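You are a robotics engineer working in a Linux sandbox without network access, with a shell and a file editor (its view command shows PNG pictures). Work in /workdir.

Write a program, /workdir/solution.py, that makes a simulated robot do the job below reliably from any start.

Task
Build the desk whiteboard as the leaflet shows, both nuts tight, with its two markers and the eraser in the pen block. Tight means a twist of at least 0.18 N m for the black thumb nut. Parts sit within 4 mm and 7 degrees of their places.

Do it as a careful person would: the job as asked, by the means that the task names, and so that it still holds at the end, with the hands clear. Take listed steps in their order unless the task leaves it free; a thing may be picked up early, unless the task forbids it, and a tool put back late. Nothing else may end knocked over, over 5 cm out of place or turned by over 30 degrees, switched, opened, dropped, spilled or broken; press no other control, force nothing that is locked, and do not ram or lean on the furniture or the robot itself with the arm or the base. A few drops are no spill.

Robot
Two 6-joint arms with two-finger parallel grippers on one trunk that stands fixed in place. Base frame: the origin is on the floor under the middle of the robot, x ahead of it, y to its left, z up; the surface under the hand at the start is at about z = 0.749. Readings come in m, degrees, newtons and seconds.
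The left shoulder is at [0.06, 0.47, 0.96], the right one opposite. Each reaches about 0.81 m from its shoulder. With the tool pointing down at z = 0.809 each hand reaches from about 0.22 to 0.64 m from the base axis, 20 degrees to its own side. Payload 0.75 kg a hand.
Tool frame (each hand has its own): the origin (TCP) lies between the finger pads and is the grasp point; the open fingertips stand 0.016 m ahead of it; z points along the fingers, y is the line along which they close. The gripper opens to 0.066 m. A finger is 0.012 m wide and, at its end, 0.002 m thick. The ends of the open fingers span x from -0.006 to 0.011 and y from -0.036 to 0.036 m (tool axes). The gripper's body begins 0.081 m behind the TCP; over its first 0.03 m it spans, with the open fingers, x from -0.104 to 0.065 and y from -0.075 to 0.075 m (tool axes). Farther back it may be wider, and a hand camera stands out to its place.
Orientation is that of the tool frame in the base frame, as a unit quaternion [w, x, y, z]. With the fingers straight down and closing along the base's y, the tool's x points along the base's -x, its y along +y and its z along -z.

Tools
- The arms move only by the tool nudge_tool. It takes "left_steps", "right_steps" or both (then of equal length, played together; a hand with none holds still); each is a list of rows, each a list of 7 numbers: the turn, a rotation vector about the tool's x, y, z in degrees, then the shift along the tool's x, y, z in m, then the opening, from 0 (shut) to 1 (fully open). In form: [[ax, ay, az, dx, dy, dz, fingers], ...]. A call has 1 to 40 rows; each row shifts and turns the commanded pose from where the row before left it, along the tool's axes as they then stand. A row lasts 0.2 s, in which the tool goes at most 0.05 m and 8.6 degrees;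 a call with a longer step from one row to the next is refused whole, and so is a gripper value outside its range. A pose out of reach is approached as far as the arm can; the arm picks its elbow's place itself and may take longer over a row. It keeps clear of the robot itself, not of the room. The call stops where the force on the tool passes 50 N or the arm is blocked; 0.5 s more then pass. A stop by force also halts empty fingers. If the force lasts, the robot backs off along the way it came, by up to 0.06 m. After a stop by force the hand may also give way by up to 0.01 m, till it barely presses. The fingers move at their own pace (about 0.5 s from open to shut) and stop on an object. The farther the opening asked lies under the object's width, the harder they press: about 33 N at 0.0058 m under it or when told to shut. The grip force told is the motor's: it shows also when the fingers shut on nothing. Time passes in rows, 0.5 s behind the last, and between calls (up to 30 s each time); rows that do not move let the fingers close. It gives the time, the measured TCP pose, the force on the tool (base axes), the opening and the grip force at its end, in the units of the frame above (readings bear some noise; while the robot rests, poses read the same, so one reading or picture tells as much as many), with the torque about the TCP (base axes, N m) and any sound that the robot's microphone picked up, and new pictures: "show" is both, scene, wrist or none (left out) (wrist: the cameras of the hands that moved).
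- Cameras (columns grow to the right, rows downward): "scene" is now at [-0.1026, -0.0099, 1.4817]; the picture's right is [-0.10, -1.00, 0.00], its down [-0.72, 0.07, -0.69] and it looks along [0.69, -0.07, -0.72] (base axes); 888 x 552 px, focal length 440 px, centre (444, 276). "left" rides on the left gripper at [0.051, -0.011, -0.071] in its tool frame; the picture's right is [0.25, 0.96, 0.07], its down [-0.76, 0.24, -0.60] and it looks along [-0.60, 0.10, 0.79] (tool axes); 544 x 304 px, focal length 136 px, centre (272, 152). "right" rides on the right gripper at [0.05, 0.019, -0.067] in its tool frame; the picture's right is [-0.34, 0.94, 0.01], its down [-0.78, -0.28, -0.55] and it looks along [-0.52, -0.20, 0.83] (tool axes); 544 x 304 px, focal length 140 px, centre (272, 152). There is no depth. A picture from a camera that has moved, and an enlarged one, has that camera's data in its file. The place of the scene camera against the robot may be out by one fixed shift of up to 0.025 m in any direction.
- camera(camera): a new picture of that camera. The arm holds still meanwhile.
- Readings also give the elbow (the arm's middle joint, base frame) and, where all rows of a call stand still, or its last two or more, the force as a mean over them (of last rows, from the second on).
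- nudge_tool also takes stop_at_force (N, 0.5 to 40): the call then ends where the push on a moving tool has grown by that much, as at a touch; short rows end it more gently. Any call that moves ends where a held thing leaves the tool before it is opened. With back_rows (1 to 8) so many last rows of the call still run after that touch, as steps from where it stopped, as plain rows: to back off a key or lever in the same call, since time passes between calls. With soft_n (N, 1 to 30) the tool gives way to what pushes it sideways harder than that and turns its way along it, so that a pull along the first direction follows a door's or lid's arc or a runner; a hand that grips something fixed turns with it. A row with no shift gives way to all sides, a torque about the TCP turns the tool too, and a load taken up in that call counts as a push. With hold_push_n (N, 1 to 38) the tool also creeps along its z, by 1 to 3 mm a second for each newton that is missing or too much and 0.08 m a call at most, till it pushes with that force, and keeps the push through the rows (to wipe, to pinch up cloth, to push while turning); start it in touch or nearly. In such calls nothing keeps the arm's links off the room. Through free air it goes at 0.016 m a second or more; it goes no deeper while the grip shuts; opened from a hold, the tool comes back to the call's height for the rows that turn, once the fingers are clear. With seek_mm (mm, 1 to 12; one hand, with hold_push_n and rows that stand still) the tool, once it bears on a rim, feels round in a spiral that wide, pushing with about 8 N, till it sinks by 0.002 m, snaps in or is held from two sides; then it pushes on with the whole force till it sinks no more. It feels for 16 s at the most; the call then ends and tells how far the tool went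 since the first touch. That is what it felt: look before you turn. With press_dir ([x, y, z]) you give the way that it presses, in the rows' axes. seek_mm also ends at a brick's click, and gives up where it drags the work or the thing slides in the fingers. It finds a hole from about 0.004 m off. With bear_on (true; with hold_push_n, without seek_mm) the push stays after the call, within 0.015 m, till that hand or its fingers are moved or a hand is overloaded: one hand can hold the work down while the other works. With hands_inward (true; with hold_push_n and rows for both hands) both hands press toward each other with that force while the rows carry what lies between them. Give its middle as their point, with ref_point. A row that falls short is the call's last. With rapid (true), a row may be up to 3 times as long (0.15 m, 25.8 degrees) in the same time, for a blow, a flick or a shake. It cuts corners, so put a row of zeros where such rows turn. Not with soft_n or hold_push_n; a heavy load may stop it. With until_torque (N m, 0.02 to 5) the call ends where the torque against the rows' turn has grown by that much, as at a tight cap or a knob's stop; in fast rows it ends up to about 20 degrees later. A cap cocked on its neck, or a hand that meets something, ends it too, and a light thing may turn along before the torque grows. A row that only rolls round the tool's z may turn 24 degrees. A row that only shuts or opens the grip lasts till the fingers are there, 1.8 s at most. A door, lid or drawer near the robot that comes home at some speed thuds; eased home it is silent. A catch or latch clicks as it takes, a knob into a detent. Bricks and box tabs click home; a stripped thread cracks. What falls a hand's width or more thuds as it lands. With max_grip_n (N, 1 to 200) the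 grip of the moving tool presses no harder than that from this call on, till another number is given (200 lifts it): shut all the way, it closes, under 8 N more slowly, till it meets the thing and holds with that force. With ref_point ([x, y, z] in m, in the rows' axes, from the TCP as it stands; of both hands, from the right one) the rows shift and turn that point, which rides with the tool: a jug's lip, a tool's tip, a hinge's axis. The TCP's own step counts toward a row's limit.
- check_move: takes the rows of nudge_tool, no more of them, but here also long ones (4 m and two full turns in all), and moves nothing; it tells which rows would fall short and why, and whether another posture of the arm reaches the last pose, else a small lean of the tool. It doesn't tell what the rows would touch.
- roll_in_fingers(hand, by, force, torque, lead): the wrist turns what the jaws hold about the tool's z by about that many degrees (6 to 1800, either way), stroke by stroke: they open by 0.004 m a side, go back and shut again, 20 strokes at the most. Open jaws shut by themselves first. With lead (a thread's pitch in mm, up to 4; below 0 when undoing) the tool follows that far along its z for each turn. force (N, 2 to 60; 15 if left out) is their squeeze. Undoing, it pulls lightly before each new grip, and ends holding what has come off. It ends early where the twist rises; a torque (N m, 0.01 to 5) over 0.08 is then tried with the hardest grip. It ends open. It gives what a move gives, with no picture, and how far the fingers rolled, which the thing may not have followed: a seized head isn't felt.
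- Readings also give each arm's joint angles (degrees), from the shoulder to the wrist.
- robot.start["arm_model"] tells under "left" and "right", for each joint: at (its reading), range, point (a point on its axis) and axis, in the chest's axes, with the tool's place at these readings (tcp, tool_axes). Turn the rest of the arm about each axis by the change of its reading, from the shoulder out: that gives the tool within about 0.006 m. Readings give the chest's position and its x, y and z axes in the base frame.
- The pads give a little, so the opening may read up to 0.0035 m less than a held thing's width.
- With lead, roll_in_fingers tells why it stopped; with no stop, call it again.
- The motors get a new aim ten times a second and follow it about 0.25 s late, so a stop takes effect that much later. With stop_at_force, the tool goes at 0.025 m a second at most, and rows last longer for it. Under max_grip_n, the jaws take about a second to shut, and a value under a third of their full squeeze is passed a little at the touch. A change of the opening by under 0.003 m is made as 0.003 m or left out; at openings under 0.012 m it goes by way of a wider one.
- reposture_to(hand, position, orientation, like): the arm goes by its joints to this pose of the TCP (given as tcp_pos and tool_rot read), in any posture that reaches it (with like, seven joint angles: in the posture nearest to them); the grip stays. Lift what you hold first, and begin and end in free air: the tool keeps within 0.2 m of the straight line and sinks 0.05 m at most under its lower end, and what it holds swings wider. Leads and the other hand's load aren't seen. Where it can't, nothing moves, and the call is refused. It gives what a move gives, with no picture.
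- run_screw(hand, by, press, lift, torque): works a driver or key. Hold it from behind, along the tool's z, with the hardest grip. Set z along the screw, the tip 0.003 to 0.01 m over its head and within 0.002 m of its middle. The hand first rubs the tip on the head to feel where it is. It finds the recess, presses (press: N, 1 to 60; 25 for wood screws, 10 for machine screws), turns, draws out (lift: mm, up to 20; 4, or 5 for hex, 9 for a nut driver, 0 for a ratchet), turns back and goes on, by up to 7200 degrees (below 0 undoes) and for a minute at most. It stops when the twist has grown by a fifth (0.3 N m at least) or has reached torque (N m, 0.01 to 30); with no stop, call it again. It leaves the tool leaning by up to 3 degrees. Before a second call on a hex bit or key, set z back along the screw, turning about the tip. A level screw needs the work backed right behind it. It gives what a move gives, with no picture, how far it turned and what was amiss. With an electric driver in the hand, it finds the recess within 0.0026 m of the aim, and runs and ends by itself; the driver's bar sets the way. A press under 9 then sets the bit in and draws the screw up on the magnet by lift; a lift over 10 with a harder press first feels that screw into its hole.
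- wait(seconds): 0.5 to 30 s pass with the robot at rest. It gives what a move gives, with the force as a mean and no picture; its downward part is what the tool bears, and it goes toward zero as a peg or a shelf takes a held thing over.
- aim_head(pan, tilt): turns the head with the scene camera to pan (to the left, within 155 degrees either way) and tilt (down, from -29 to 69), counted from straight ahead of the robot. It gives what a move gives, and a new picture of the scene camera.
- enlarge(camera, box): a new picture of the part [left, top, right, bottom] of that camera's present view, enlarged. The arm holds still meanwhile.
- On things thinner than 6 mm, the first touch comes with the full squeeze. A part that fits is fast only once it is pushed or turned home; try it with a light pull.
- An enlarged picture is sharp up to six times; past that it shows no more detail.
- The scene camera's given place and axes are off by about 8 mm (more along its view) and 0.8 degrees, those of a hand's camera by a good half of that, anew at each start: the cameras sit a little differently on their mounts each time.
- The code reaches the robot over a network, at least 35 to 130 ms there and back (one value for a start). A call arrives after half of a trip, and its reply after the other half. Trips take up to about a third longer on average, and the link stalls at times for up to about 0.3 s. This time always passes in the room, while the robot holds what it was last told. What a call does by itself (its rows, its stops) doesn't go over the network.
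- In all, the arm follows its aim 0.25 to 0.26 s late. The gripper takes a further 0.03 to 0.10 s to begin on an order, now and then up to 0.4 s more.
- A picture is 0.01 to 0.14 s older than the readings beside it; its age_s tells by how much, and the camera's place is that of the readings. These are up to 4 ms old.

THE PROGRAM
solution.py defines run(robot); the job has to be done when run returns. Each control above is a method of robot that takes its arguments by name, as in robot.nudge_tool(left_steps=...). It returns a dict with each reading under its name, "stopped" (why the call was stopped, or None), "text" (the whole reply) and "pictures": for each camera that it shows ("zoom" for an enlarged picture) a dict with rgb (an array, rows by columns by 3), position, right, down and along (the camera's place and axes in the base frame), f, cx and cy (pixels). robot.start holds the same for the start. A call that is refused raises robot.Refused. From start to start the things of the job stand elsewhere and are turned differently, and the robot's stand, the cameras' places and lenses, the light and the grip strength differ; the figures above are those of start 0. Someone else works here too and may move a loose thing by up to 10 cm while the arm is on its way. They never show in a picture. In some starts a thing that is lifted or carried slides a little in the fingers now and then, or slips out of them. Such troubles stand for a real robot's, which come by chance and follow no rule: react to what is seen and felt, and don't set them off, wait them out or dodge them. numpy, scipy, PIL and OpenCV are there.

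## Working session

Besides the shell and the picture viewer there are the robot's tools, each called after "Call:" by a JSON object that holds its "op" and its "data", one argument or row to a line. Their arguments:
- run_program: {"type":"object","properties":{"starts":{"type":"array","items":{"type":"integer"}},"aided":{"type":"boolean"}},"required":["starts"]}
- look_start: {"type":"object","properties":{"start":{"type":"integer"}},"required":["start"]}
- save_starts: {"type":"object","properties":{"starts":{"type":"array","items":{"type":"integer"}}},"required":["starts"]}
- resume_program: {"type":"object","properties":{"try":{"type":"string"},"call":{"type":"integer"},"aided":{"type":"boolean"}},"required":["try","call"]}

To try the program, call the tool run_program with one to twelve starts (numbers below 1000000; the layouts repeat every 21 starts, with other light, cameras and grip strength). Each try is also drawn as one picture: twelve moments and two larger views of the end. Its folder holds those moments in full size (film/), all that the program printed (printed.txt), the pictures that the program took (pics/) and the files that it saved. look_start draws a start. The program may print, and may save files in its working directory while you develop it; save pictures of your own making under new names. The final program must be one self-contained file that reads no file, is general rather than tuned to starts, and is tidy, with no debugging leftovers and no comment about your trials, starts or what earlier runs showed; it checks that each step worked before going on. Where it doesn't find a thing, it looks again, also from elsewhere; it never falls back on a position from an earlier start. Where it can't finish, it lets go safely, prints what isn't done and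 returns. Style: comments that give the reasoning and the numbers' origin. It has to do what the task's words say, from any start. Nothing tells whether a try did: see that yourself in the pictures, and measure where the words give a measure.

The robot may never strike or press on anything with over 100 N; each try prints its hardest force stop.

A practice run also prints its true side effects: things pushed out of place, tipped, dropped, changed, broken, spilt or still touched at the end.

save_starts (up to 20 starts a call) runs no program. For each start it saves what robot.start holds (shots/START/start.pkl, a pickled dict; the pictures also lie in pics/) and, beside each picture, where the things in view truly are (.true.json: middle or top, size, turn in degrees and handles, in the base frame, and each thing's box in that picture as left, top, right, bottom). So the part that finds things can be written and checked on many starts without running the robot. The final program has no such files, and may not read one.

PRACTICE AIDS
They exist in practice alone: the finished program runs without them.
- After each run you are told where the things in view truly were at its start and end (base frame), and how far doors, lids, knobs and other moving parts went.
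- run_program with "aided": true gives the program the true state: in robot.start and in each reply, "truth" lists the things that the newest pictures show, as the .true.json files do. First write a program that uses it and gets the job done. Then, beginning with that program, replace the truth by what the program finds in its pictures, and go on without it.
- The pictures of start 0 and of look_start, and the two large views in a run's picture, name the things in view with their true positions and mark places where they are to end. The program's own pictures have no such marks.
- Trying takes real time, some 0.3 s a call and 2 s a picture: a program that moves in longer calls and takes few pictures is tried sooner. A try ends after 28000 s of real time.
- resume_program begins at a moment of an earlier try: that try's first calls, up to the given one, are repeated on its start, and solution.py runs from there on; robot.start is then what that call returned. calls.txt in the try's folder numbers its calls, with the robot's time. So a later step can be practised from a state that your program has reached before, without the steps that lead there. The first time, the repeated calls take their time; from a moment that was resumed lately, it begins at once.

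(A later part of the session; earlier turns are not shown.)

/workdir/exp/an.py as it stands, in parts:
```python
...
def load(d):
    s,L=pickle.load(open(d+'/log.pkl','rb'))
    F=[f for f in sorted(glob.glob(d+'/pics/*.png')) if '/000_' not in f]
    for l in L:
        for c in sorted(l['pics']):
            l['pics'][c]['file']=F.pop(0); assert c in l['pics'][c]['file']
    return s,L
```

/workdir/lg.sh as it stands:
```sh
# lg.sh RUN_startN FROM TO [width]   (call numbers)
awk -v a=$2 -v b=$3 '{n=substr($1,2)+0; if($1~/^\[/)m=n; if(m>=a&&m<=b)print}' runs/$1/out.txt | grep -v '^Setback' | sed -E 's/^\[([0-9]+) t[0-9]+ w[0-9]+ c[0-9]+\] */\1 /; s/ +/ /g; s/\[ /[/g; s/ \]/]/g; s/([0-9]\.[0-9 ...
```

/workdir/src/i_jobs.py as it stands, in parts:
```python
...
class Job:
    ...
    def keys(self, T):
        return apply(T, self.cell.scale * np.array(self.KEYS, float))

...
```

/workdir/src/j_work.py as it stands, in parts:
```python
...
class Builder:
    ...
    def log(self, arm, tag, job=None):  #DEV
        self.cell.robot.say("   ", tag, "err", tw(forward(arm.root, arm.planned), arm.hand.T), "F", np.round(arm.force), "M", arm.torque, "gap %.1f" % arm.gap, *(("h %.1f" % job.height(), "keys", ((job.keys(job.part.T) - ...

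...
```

```bash
cd /workdir && cat src/e_arm.py; ls runs/031_start90 | head -30
```

```text
OPEN = 66.0
# A joint sags under the arm's weight, and its friction, which grows with that load, holds it behind
# its command. Degrees per N m, degrees, degrees per N m: fitted to commands against readings, they
# tell where the hand comes to rest to about a millimetre.
SAG = np.array([0, 0.14, 0.108, 0.48, 0.33, 4]) * DEG
STICK = np.array([0.12, 0.06, 0.33, 0.13, 0.18, 0.19]) * DEG
RUB = np.array([0, 0.091, 0.02, 0.1, 0, 0]) * DEG


def burden(q):
    """The torque of the arm's weight on each joint (N m), from a lumped mass on each long link and the hand."""
    _, fore, rolled, _, tool = links(np.eye(4), q)
    J, torque = joint_twists(np.eye(4), q), np.zeros(6)
    for kg, point, joints in ((0.8, 0.7 * fore[:3, 3], 2), (0.75, 0.35 * fore[:3, 3] + 0.65 * rolled[:3, 3], 3),
                              (0.9, apply(tool, (-8, 0, -105)), 6)):
        x, y, _ = point - tool[:3, 3]
        torque[:joints] -= 9.81e-3 * kg * (J[2] + J[3] * y - J[4] * x)[:joints]
    return torque


class Setback(Exception):
    """A step did not work; the caller may try it another way."""


class Arm:
    """One arm: its command, its readings and where its hand truly is."""

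    def __init__(self, robot, name):
        self.robot, self.name = robot, name
        self.side = 1 if name == "left" else -1
        self.nominal = pose((60, 470 * self.side, 960))
        self.base = self.root = self.nominal      # calibrated shoulder; the same, trimmed for the place at hand
        self.zero = np.zeros(6)                   # true joint angles less the read ones
        self.aim = self.from_readings(robot.start["arm_model"][name]["at"])
        self.wish, self.drive, self.bias = self.aim, np.zeros(6), np.zeros(6)
        self.opening, self.load, self.lost_track = OPEN, None, True
        self.way_out = None                       # a pose in free air, a straight line away from the work at hand
        self.hand, self.doubt = Body(name + " hand"), spread(10, 4)
        self.note(robot.start)
        data = robot.start["pictures"][name]
        self.mount = inverse(forward(self.nominal, self.aim)) @ camera_pose(data)
        self.camera = Camera(name, data, self.mount, self.hand)

    @property
    def q(self):
        return self.read + self.zero

    @property
    def planned(self):
        return self.wish + self.zero

    @property
    def flip(self):
        return 1 if self.planned[4] > 0 else -1

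    def from_readings(self, angles):
        return np.array(angles)[[0, 1, 3, 4, 5, 6]] * np.array([-self.side, 1, 1, -self.side, 1, -self.side]) * DEG

    def to_readings(self, q):
        angles = q / DEG * np.array([-self.side, 1, 1, -self.side, 1, -self.side])
        return np.insert(angles, 2, 0).tolist()

    def note(self, reply):
        # Joints read to 0.1 degrees (1 mm at the hand), the tool's place to 0.1 mm: use both.
        q = self.from_readings(reply[self.name + "_joint angles"])
        w, x, y, z = reply[self.name + "_tool_rot"]
        told = pose(1000 * np.array(reply[self.name + "_tcp_pos"]), Rotation.from_quat([x, y, z, w]).as_matrix())
        J, weight = joint_twists(self.nominal, q), 1 / np.r_[[0.1] * 3, [0.06 * DEG] * 3] ** 2
        miss = twist_between(forward(self.nominal, q), told)
        self.read = q + np.linalg.solve((J.T * weight) @ J + np.eye(6) / (0.04 * DEG) ** 2, J.T @ (weight * miss))
        self.gap = 1000 * reply[self.name + "_finger_gap"]
        self.force = np.array(reply[self.name + "_ft_force"])
        self.torque = np.array(reply[self.name + "_ft_torque"])
        self.place_hand()

    def place_hand(self):
        self.hand.T = forward(self.root, self.q)

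    def trim(self):
        """Take over a hand pose that pictures have corrected, for the moves close by."""
        self.root = self.hand.T @ inverse(forward(self.root, self.q)) @ self.root
        self.doubt = spread(0.6, 0.15)

    def play(self):
        """Covariance of the hand from the waist: its zero error fades as the elbow straightens from 35 degrees."""
        fade = np.clip((40 - self.q[2] / DEG) / 20, 0, 1)
        swing = joint_twists(self.root, self.q)[:, 0] * (0.05 * DEG + 0.7 * fade * abs(self.zero[0]))
        return np.outer(swing, swing)

    def lag(self):
        return norm((self.hand.T - forward(self.root, self.planned))[:3, 3])

    def posture(self, T):
        return backward(self.root, T, self.flip)

    def send(self, aims, **options):
        """One row of nudge_tool for each aim, or more where a step is too long for one."""
        steps, last = [], self.aim
        for aim in aims:
            step = twist_between(forward(self.nominal, last), forward(self.nominal, aim))
            n = 1 + int(max(norm(step[:3]) / 49, norm(step[3:]) / (8.4 * DEG)))
            steps += [last + (aim - last) * (k + 1) / n for k in range(n)]
            last = aim
        for first in range(0, len(steps), 40):
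            path = forward(self.nominal, np.array([self.aim] + steps[first:first + 40]))
            rows = [np.r_[rotation_vector(S[:3, :3]) / DEG, S[:3, 3] / 1000, self.opening / OPEN].tolist()
                    for S in inverse(path[:-1]) @ path[1:]]
            reply = self.robot.nudge_tool(**{self.name + "_steps": rows}, **options)
            self.aim = steps[first:first + 40][-1]
            self.note(reply)
            if reply["stopped"]:
                # The command now stands somewhere near the hand; only a move to a given pose makes it known again.
                self.aim = self.wish = self.read
                self.lost_track = True
                if self.way_out is None:
                    self.way_out = up(back(self.hand.T, 30), 30)
                raise Setback(f"the {self.name} arm was stopped: {reply['stopped']}")

    def aim_for(self, q):
        """The command that brings the joints to q next, against friction and sag."""
        wish = q - self.zero
        self.drive = np.clip(self.drive + (wish - self.wish) / (0.1 * DEG), -1, 1)
        self.wish = wish
        load = burden(wish)
        return wish + (STICK + RUB * np.abs(load)) * self.drive - SAG * load - self.bias

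    def follow(self, postures, learn=0.0, **options):
        """Go through these postures, one a row. In free air, learn a share of what is missed at the end."""
        self.send([self.aim_for(q) for q in postures], **options)
        self.learn(learn)

    def learn(self, share):
        self.bias = self.bias + share * np.clip(self.read - self.wish, -1.5 * DEG, 1.5 * DEG)

    def leg(self, a, b, pace):
        """Postures along a straight leg in joint space; pace 1 is a row's limit."""
        t = np.linspace(0, 1, 41)
        T = forward(self.root, a + t[:, None] * (b - a))
        step = twist_between(T[:-1], T[1:])
        rows = np.maximum(np.linalg.norm(step[:, :3], axis=1) / 47, np.linalg.norm(step[:, 3:], axis=1) / (8 * DEG))
        rows = np.r_[0, np.cumsum(np.maximum(rows, np.abs(b - a).max() / 40 / (14 * DEG)))]
        return [a + s * (b - a) for s in np.interp(eased(rows[-1] / pace) * rows[-1], rows, t)]

    def line(self, goal, step=8.0, start=None):
        """Postures along a straight line of the tool, at about so many mm a row."""
        start = forward(self.root, self.planned) if start is None else start
        way = twist_between(start, goal)
        postures = [self.posture(twisted(start, s * way)) for s in eased((norm(way[:3]) + 200 * norm(way[3:])) / step)]
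        if np.abs(np.diff([self.posture(start)] + postures, axis=0)).max() > 25 * DEG:
            raise Setback(f"the {self.name} arm can't follow a straight line here")
        return postures

    def arrive(self, goal, onward, good, tries=5):
        """Come to rest at a pose, as if on the way onward from there, till good() holds.

        A short correction only makes the joints stick and jump. So each of them is drawn back a
        little and brought in the same way again, which repeats to about 0.6 mm."""
        q = self.posture(goal)
        run = q - self.posture(shifted(goal, -onward))
        run = np.copysign(np.maximum(np.abs(run), 0.22 * DEG), run)
        for n in range(tries):
            self.follow([q - k * run for k in (0.7, 1, 1, 0.55, 0.2, 0)], 0.35)
            self.robot.say("    arrive", tw(goal, self.hand.T), "bias", self.bias / DEG)  #DEV
            if good():
                return True
        return False

    def reposture(self, q):
        aim = self.aim_for(q)
        T = forward(self.nominal, aim)
        x, y, z, w = Rotation.from_matrix(T[:3, :3]).as_quat().tolist()
        self.lost_track = True      # in case the move is refused
        self.note(self.robot.reposture_to(hand=self.name, position=(T[:3, 3] / 1000).tolist(),
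                                          orientation=[w, x, y, z], like=self.to_readings(aim)))
        self.aim, self.lost_track = aim, False

    def travel(self, corners, pace):
        # Rows leave the posture to the arm, which may choose another one where the wrist passes
        # straight (the two rolls then share an axis). That stretch is made by the joints.
        rows = []
        for a, b in zip(corners, corners[1:]):
            if a[4] * b[4] < 0:
                before, after = (a + np.clip((k * np.sign(a[4]) * 12 * DEG - a[4]) / (b[4] - a[4]), 0, 1) * (b - a)
                                 for k in SIDES)
                self.follow(rows + self.leg(a, before, pace))
                self.reposture(after)
                rows, a = [], after
            rows += self.leg(a, b, pace)
        self.follow(rows, 0.3)

    def grip(self, opening, **options):
        self.opening = float(np.clip(opening, 0, OPEN))
        self.send([self.aim] * 2, **options)


def eased(rows):
    """Shares of a way for about that many rows at full speed, with a soft start and end."""
    n = int(math.ceil(rows + 1.2))
    speed = np.minimum(1, np.minimum(np.arange(n) + 1, n - np.arange(n)) / 2.5)
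    return np.cumsum(speed) / speed.sum()
calls.txt
case
film
film.png
fit
log.pkl
out.txt
pics
printed.txt
solution.py
state_bar_670.pkl
state_cal_80.pkl
state_cork_400.pkl
state_left_nut_921.pkl
state_left_post_137.pkl
state_lower_rail_312.pkl
state_panel_603.pkl
state_right_post_197.pkl
state_sign_803.pkl
state_upper_rail_505.pkl
```

```bash
cd /workdir && python3 -c "
import pickle,numpy as np
np.set_printoptions(precision=2,suppress=True,linewidth=200)
s,L=pickle.load(open('runs/031_start90/log.pkl','rb'))
print(L[0].keys())
for i in list(range(1017,1029))+list(range(1055,1067)):
    l=L[i];r=l['r']
    if 'right_joint angles' in r: print(i+1,l.get('n',l.get('name')),r['t'],r['right_joint angles'],np.array(r['right_tcp_pos'])*1e3,r['right_ft_force'],r['right_ft_torque'],r['right_finger_gap'])
print(L[1025]['r']['text'])
print(np.array(L[1025]['k']['right_steps'])*[1,1,1,1e3,1e3,1e3,1])
"
```

```text
dict_keys(['n', 'name', 'tag', 'args', 'extra', 'r', 'dt', 'pics'])
1018 1018 1374.3 [32.2, 52.1, 0.0, 30.2, 34.7, 67.5, -49.8] [568.  -25.6 997.7] [25.9, 15.5, 3.4] [-0.11, 0.16, 0.15] 0.0406
1019 1019 1376.7 [48.1, 44.9, 0.0, 43.7, -27.0, 55.4, 43.2] [563.8 -21.2 993.8] [-15.4, -15.8, 0.0] [0.21, 0.03, 0.1] 0.0247
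1020 1020 1379.2 [32.0, 51.9, 0.0, 30.5, 35.0, 67.2, -50.4] [569.6 -27.2 999.1] [-19.8, -11.3, -3.7] [-0.05, -0.18, -0.1] 0.0408
1021 1021 1382.4 [48.0, 44.4, 0.0, 44.4, -27.2, 54.9, 43.2] [564.2 -22.1 996.4] [-13.6, -15.6, -0.9] [0.19, -0.1, 0.15] 0.0247
1022 1022 1385.1 [32.2, 52.0, 0.0, 30.2, 34.7, 67.6, -50.3] [568.1 -26.  999.2] [-19.9, -11.6, -4.4] [0.02, -0.19, -0.11] 0.0406
1023 1023 1387.7 [48.0, 44.8, 0.0, 44.0, -27.1, 55.2, 43.7] [564.1 -21.2 994.1] [-14.1, -17.1, -0.6] [0.2, 0.03, 0.12] 0.0244
1024 1024 1390.4 [32.2, 52.1, 0.0, 29.8, 34.6, 67.7, -50.1] [568.5 -25.9 999.3] [-20.1, -12.1, -3.9] [0.04, -0.2, -0.16] 0.0406
1025 1025 1393.0 [48.1, 45.1, 0.0, 44.1, -27.3, 55.2, 43.7] [563.7 -20.8 990.5] [-14.2, -16.7, -5.7] [0.23, 0.01, 0.15] 0.0244
1026 1026 1395.5 [32.2, 52.2, 0.0, 29.9, 34.5, 67.5, -49.6] [569.  -26.1 997.1] [-19.5, -11.6, -3.9] [0.02, -0.17, -0.16] 0.0403
1027 1027 1398.1 [50.9, 44.0, 0.0, 44.8, -26.6, 54.5, 40.2] [539.1   4.2 997.7] [-16.2, -14.5, -2.4] [0.54, 0.13, 1.3] 0.0252
1028 1028 1400.8 [32.0, 52.3, 0.0, 29.7, 35.0, 67.7, -50.0] [569.3 -26.6 998.1] [-20.0, -11.8, -3.6] [0.04, -0.26, -0.17] 0.0403
1029 1029 1403.8 [39.9, 39.0, 0.0, 54.3, 8.8, 42.3, -9.3] [564.  -21.4 996.8] [18.9, 16.0, 1.1] [-0.14, 0.23, 0.01] 0.0
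1056 1056 1444.5 [31.3, 58.8, 0.0, 16.6, 34.8, 75.1, -46.1] [ 573.1  -29.3 1000.2] [-10.4, -5.6, 0.8] [0.04, -0.24, -0.15] 0.04
1057 1057 1447.1 [47.0, 47.0, 0.0, 39.2, -23.9, 58.1, 41.1] [570.8 -23.7 993. ] [-14.6, -17.0, -2.9] [0.19, -0.07, 0.09] 0.0
1058 1058 1450.4 [31.0, 58.0, 0.0, 19.1, 35.1, 74.4, -46.4] [574.  -32.6 994.1] [-13.3, -7.6, -1.1] [-0.01, -0.13, -0.09] 0.04
1059 1059 1453.2 [47.1, 48.0, 0.0, 37.7, -23.7, 59.0, 40.8] [570.9 -21.8 990.5] [-14.8, -17.1, -4.1] [0.19, -0.06, 0.16] 0.0008
1060 1060 1456.2 [31.1, 57.7, 0.0, 19.8, 35.2, 74.4, -46.9] [571.6 -31.  993.1] [-14.6, -8.1, -1.8] [0.07, -0.18, -0.12] 0.0408
1061 1061 1459.0 [47.1, 48.0, 0.0, 37.7, -23.9, 59.4, 41.4] [570.9 -22.7 989.2] [-15.2, -16.7, -3.6] [0.18, -0.05, 0.1] 0.0
1062 1062 1462.0 [31.1, 57.1, 0.0, 21.9, 35.0, 73.3, -46.9] [572.6 -32.2 988. ] [-15.9, -9.4, -2.7] [-0.01, -0.19, -0.17] 0.04
1063 1063 1465.0 [46.9, 47.9, 0.0, 38.6, -24.6, 58.7, 42.3] [572.9 -25.5 986.7] [-15.7, -17.1, -4.1] [0.23, -0.09, 0.18] 0.0
1064 1064 1468.4 [31.1, 57.3, 0.0, 21.8, 34.9, 73.6, -46.7] [572.  -32.3 985.9] [-16.0, -8.4, -2.0] [-0.03, -0.16, -0.1] 0.04
1065 1065 1471.4 [47.0, 48.2, 0.0, 38.1, -24.1, 59.3, 42.0] [571.3 -24.4 985.4] [-14.8, -15.7, -3.7] [0.22, -0.07, 0.12] 0.0
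1066 1066 1474.5 [31.1, 56.7, 0.0, 22.9, 35.1, 73.4, -46.7] [571.3 -33.6 984.9] [-16.1, -9.5, -1.9] [0.0, -0.22, -0.15] 0.04
1067 1067 1477.9 [46.9, 48.3, 0.0, 38.3, -24.2, 59.1, 42.5] [572.6 -25.3 982.9] [-14.6, -16.8, -3.7] [0.21, -0.06, 0.11] 0.0
t: 1395.5
left_tcp_pos: [0.3894, 0.5414, 1.1394]
left_tool_rot: [-0.158, 0.875, -0.429, 0.159]
left_ft_force: [0.8, 0.2, -5.4]
left_ft_torque: [-0.01, -0.26, -0.02]
left_finger_gap: 0.0655
left_grip_force: 0.0
left_joint angles: [-9.9, -19.6, 0.0, 98.7, -4.0, 75.2, 117.9]
left_elbow: [0.0159, 0.4618, 1.263]
right_tcp_pos: [0.569, -0.0261, 0.9971]
right_tool_rot: [0.292, -0.574, 0.722, 0.253]
right_ft_force: [-19.5, -11.6, -3.9]
right_ft_torque: [0.02, -0.17, -0.16]
right_finger_gap: 0.0403
right_grip_force: 0.0
right_joint angles: [32.2, 52.2, 0.0, 29.9, 34.5, 67.5, -49.6]
right_elbow: [0.2921, -0.3239, 1.097]
right joints allow a turn about the tool's z of: [220.0, -120.0]
chest position: [-0.0001, 0.0001, 0.96]
chest axes: [[1.0, 0.0, 0.0], [0.0, 1.0, 0.0], [0.0, 0.0, 1.0]]
head pan, tilt: [1.1, 45.0]Traceback (most recent call last):
  File "<string>", line 10, in <module>
    print(np.array(L[1025]['k']['right_steps'])*[1,1,1,1e3,1e3,1e3,1])
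                   ~~~~~~~^^^^^
KeyError: 'k'
```

```bash
cd /workdir && python3 -c "
import pickle,numpy as np
np.set_printoptions(precision=2,suppress=True,linewidth=200)
s,L=pickle.load(open('runs/031_start90/log.pkl','rb'))
import collections,re
C=collections.Counter()
for l in L:
    for x in l['r'].get('text','').split('\n'):
        if not re.match(r'(t:|left_|right_|chest|head pan|left joints|right joints)',x): C[re.sub(r'[-\d.]+','#',x)[:150]]+=1
for k,v in C.most_common(): print(v,k)
for i in (1026,1027):
  print({k:v for k,v in L[i]['args'].items() if 'steps' not in k});print(np.array(L[i]['args']['right_steps'])*[1,1,1,1e3,1e3,1e3,1])
"; sed -n 1,60p src/h_plan.py; grep -n "def best_swing" -A32 src/*.py | cut -d- -f3-
```

```text
405 # times; it has an f, cx and cy of its own
121 taken
{'max_grip_n': 21.25}
[[-0.03 -0.04 -0.06 -0.17  0.06 -0.19  0.  ]
 [ 3.29 -0.42  2.79 -6.8   1.06 -5.19  0.  ]
 [ 3.22 -0.61  2.54 -5.19  2.28 -6.48  0.  ]
 [ 5.67 -0.14  5.78  0.31  0.49  0.63  0.  ]
 [ 5.67 -0.13  5.76  0.36  0.59  0.52  0.  ]
 [ 5.67 -0.13  5.74  0.37  0.65  0.41  0.  ]
 [ 5.67 -0.13  5.72  0.37  0.67  0.28  0.  ]
 [ 5.94  1.25  5.6  10.6   0.17 13.77  0.  ]
 [ 5.73 -0.16  5.69  0.51  0.62  0.06  0.  ]
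 [ 5.7  -0.16  5.68  0.61  0.61 -0.03  0.  ]]
{}
[[ -0.     0.    -0.     0.    -0.     0.     0.62]
 [ -6.31  -0.96  -5.33 -11.48  -3.06 -12.89   0.62]
 [ -5.64   0.09  -5.7   -0.47  -0.69  -0.02   0.62]
 [ -5.66   0.08  -5.71  -0.51  -0.68  -0.15   0.62]
 [ -5.72   1.49  -5.68   9.65  -1.01  13.34   0.62]
 [ -5.76   0.07  -5.74  -0.4   -0.55  -0.39   0.62]
 [ -5.75   0.07  -5.75  -0.24  -0.51  -0.48   0.62]
 [ -5.74   0.08  -5.78   0.02  -0.4   -0.56   0.62]
 [ -5.75   0.12  -5.83   0.49  -0.08  -0.64   0.62]]


# ----------------------------------------------------------------------------
# Choosing grips. The frame stands at the edge of the arms' reach, so the hands
# have to lean, and a part can often not be built in with the grip (or the arm)
# that takes it up. It then changes hands in the air.
# ----------------------------------------------------------------------------
HOVER = 30.0          # a part is brought this high over where it goes in, and measured there
HANDS_APART = 14.0
SWING_STEP = 8        # degrees that a row turns a nut by
ROOMY, SNUG = 15.0, 9.0       # how much wider than a part the fingers are to take it, and to let it go
# Tool axes for closing along a part's x, y or z, before it is leant about that line.
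CLOSING = {"x": rz(90 * DEG) @ ry(math.pi), "y": ry(math.pi), "z": rx(90 * DEG) @ ry(90 * DEG)}
# How the open fingers may come round a part: extra opening, tilt and yaw (degrees) against the square grip, cost.
# Where room or reach is short they come askew, and the part turns between them as they shut.
APPROACHES = [(ROOMY, 0, 0, 0), (SNUG, 0, 0, 1), (SNUG, 12, 0, 2), (SNUG, -12, 0, 2), (SNUG, 0, 33, 6), (SNUG, 0, -33, 6)]
Taking = collections.namedtuple("Taking", "cost arm posture grip square width span opening building")


class Grips:
    """The ways to hold a part: tool poses in its frame (turns x grips), with widths and costs."""

    def __init__(self, part):
        scale, rows = part.shape.scale, []
        for closing, width, point, cost in GRIP_POINTS[part.recipe]:
            # The cork's thin edges are taken deep, or a small slide would lose them. A shallow grip is for flat things.
            depths = ((4 * (width == CORK), 0), (-3, 3))
            for lean, roll, (depth, dislike) in itertools.product(range(0, 360, 15), (0, math.pi), depths):
                T = pose(scale * np.array(point), CLOSING[closing] @ ry(lean * DEG) @ rz(roll)) @ pose(depth * EZ - PAD)
                rows.append((T, scale * width, cost + dislike, depth >= 0))
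        T, self.width, self.cost, self.deep = (np.array(column) for column in zip(*rows))
        self.turns = np.array([turned_about(np.eye(4), part.shape.middle * EZ, R) for R in TURNS[part.recipe]])
        self.T = self.turns[:, None] @ T


def along_y(closing, width, z, ys, reach, cost=0.0):
    """Grip points along a part; one that is reach off the middle costs 1, as the weight then twists it."""
    return [(closing, width, (0, y, z), cost + (y / reach) ** 2) for y in ys]


GRIP_POINTS = {
    post_shape: [(c, 18, (0, 0, z), ((z - 110) / 60) ** 2) for c in "xy" for z in (45, 80, 110, 140, 175)],
    rail_shape: [p for c in "xz" for p in along_y(c, RAIL, RAIL / 2, (0, 20, 40, 65), 40)],
    cork_shape: along_y("x", 6, CORK - 11, (0, 25, 50, 75, 105), 50) + along_y("z", CORK, CORK / 2, (0, 20, 40, 60), 35),
    panel_shape: along_y("x", 6, PANEL - 11, (0, 25, 50, 75), 35),
    bar_shape: along_y("x", 20, BAR / 2, (0, 15, 45, 70), 35) + along_y("z", BAR, BAR / 2, (0, 15, 45), 35, 1),
    sign_shape: along_y("x", 12.3, 25, (0, 18, 34), 30) + along_y("z", 27, 22.5, (0, 12), 30, 0.5),
    nut_shape: [("y", 26, (0, 0, 10.5), 0)],
    block_shape: along_y("x", 36, 18, (0, 30, -30, 55, -55, 75, -75, 90, -90), 50),
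    marker_shape: [("y", 13.3, (0, 0, z), abs(z - 75) / 30) for z in (50, 78, 98)],
    eraser_shape: (along_y("x", 25.6, 22, (0, 18), 20) + along_y("y", 59.6, 22, (0,), 20, 1)
                   + along_y("z", 32, 16, (0, 18), 20, 0.5)),
}
# The turns that leave a part as good as it was.
ONE_WAY, TWO_WAYS = [np.eye(3)], [np.eye(3), rz(math.pi)]
FOUR_WAYS, ROUND = TWO_WAYS + [rx(math.pi), ry(math.pi)], [rz(k * 15 * DEG) for k in range(24)]
TURNS = {post_shape: ONE_WAY, rail_shape: FOUR_WAYS, cork_shape: FOUR_WAYS, panel_shape: FOUR_WAYS,
         bar_shape: TWO_WAYS, sign_shape: TWO_WAYS, nut_shape: ROUND, block_shape: ONE_WAY,
         marker_shape: ROUND, eraser_shape: TWO_WAYS}

src/h_plan.py:85:def best_swing(cell, nut, width):
    """The arm and the tool poses (nut's frame, one a row) of the longest clockwise stroke, and its stand-off."""
    fixed, options = cell.obstacles(without=[nut]), []
    turns = poses(np.zeros(3), about(2, -np.arange(0, 360, SWING_STEP) * DEG))
    for arm, lean, flip in itertools.product(cell.arms, range(-90, 91, 15), SIDES):
        # Leaning fingers take hold higher up, or their lower corners would sweep the bar.
        T = turns @ pose((10.5 + 3.3 * math.sin(abs(lean) * DEG)) * EZ, CLOSING["y"] @ ry(lean * DEG)) @ pose(-PAD)
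        cost, q = rate(arm, nut.T @ np.stack([back(T), T], 1), width, fixed, (flip,))
        good = (cost < 7) & (np.abs(q - np.roll(q, -1, 0)).max(1) < 20 * DEG)
        rows = np.cumprod([np.roll(good, -k) for k in range(18)], axis=0).sum(0)
        k = np.argmax(rows - 0.01 * np.minimum(cost + np.roll(cost, -9) + np.roll(cost, -17), 21))
        if rows[k] > 3:
            options.append((50 / rows[k] + (lean / 55) ** 2, arm, np.roll(T, -k, 0)[:rows[k]], q[k]))
    if not options:
        raise Setback("no hand can turn the nut")
    return min(options, key=lambda option: option[0])[1:]


class Plan:
    """What each grip on a part is worth to each arm, for taking it up and for building it in."""

    def __init__(self, cell, job):
        self.cell, self.job, self.part = cell, job, job.part
        self.grips = grips = Grips(job.part)
        self.fixed = cell.obstacles(without=[job.part])
        self.own = placed(np.eye(4), job.part.shape.hulls)
        self.cost = np.where(clearance(hand_boxes(grips.T[0], grips.width + ROOMY), self.own) > 5, grips.cost, np.inf)
        self.building = {arm: self.cost + self.rate_building(arm, grips.T, grips.width)[0].min(0) for arm in cell.arms}

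    def stand_off(self, T, width):
        """Where the hand waits before these grips: far enough back for the errors of free travel."""
        by = np.full(T.shape[:-2] + (1,), 42.0)
        for _ in range(4):
```

```bash
cd /workdir; sh lg.sh 031_start101 438 492 165 | grep -v "usual\|arrive\|fit survey\|crept"
```

```text
440 slid [0.0 -0.0 0.0 0.0 0.1 0.0] least 0.70
441 near err [-0.8 -0.7 -0.4 0.0 0.2 -0.1] F [0. -1. 4.] gap 48.1
442 at err [-0.4 -1.4 -1.8 0.1 0.3 -0.0] F [-1. 2. 2.] gap 48.1
445 shut on 33.0 err [0.4 -0.3 -0.5 -0.1 -0.0 0.0] F [-8. 10. -0.] gap 31.8
447 open err [1.1 0.8 1.0 0.0 -0.3 0.0] F [-11. -10. -4.] gap 19.6
455 slid [-0.1 -0.4 -0.0 -0.9 -0.0 -0.0] least 0.70
455 build left 4.9 end [24. 0.4] [-52. 49. 64. 134. 33. 132.]
462 slid [-0.0 0.2 0.1 1.3 -0.1 0.9] least 0.76
462 mates [0.0 -0.1 0.0 -0.0 0.0 -0.3] [0.2 0.3 0.1 -0.0 -0.0 -0.0]
463 near err [-1.0 -0.5 -2.2 0.1 0.0 -0.0] F [-3. 4. 4.] gap 31.8 h 167.1 keys [-1.0 -2.1 -11.6 -1.2 -1.8 0.]
468 slid [-0.1 -0.0 0.1 -0. -0.0 -0.] least 0.79
468 mates [0. 0. 0. 0.0 -0.0 -0.4] [0. 0. 0. 0.0 -0.0 0.0]
471 entry err [-0.5 -0.2 1.0 0.0 -0.1 0.0] F [0. -0. 3.] gap 31.8 h 163.8 keys [-0.4 -1.9 -12.2 -0.4 -1.6 0.]
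472 to 137 err [0.3 0.1 0.8 -0.2 0.2 -0.1] F [-8. 10. 2.] gap 31.8 h 138.0 keys [0.5 0.0 -0.8 -0.0 0.0 0.]
477 slid [0. 0.0 -0.0 -0.0 0.0 0.0] least 0.80
477 mates [0. 0. 0. 0.0 0.1 -0.2] [0. 0. 0. 0.0 -0.2 -0.0]
477 inside? err [0.3 0.0 0.8 -0.2 0.2 -0.1] F [-8. 10. 3.] gap 31.8 h 138.2 keys [0.2 0.0 -1.0 0.3 0.0 0.0]
478 to 117 err [-0.4 -0.6 3.5 -0.2 -0.0 -0.3] F [-5. 5. 4.] gap 31.8 h 120.8 keys [0.1 -0.7 -1.0 -1.2 -0.7 0.0]
479 wiggle err [-1.2 0.4 -2.1 0.1 0.1 -0.0] F [10. -12. 0.] gap 31.8 h 114.6 keys [-1.2 0.5 0. -1.4 0.5 -0.4]
481 to 97 err [-0.3 0.0 -0.1 -0.0 0.1 -0.3] F [-8. 10. 5.] gap 31.8 h 96.6 keys [0.0 -0.0 -0.2 -1.0 -0. 0.]
482 to 77 err [0.4 0.2 0.9 0.2 -0.3 0.1] F [-3. 3. 0.] gap 32.6 h 77.9 keys [0.4 0.2 0. 0.8 0.2 -0.9]
483 to 57 err [-0.5 0.3 0.3 0.2 -0.3 -0.1] F [-8. 9. 5.] gap 32.6 h 57.3 keys [-0.2 0.4 0. -0.7 0.4 -0.7]
484 to 37 err [-2.5 -2.5 0.8 0.0 -0.3 -0.4] F [-11. 9. 6.] gap 32.2 h 37.5 keys [-1.8 -2.5 0. -3.5 -2.4 -0.2]
485 !! nudge_tool ['stopped in row 5 (left hand): the held thing left the tool; the commanded pose is now the measured one']
485 SETBACK the left arm was stopped: stopped in row 5 (left hand): the held thing left the tool; the commanded pose is now the measured one send:997 < follow:1009 <
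490 !! nudge_tool ['stops so far: 1, the hardest at 50 N', 'stopped in row 19 (left hand): the force on the tool passed its limit at 50 N (the readings are from afte
490 SETBACK the left arm was stopped: stopped in row 19 (left hand): the force on the tool passed its limit at 50 N (the readings are from after the stop); the comma
491 !! wait ['stops so far: 1, the hardest at 50 N']
492 !! reposture_to ['stops so far: 1, the hardest at 50 N']
```

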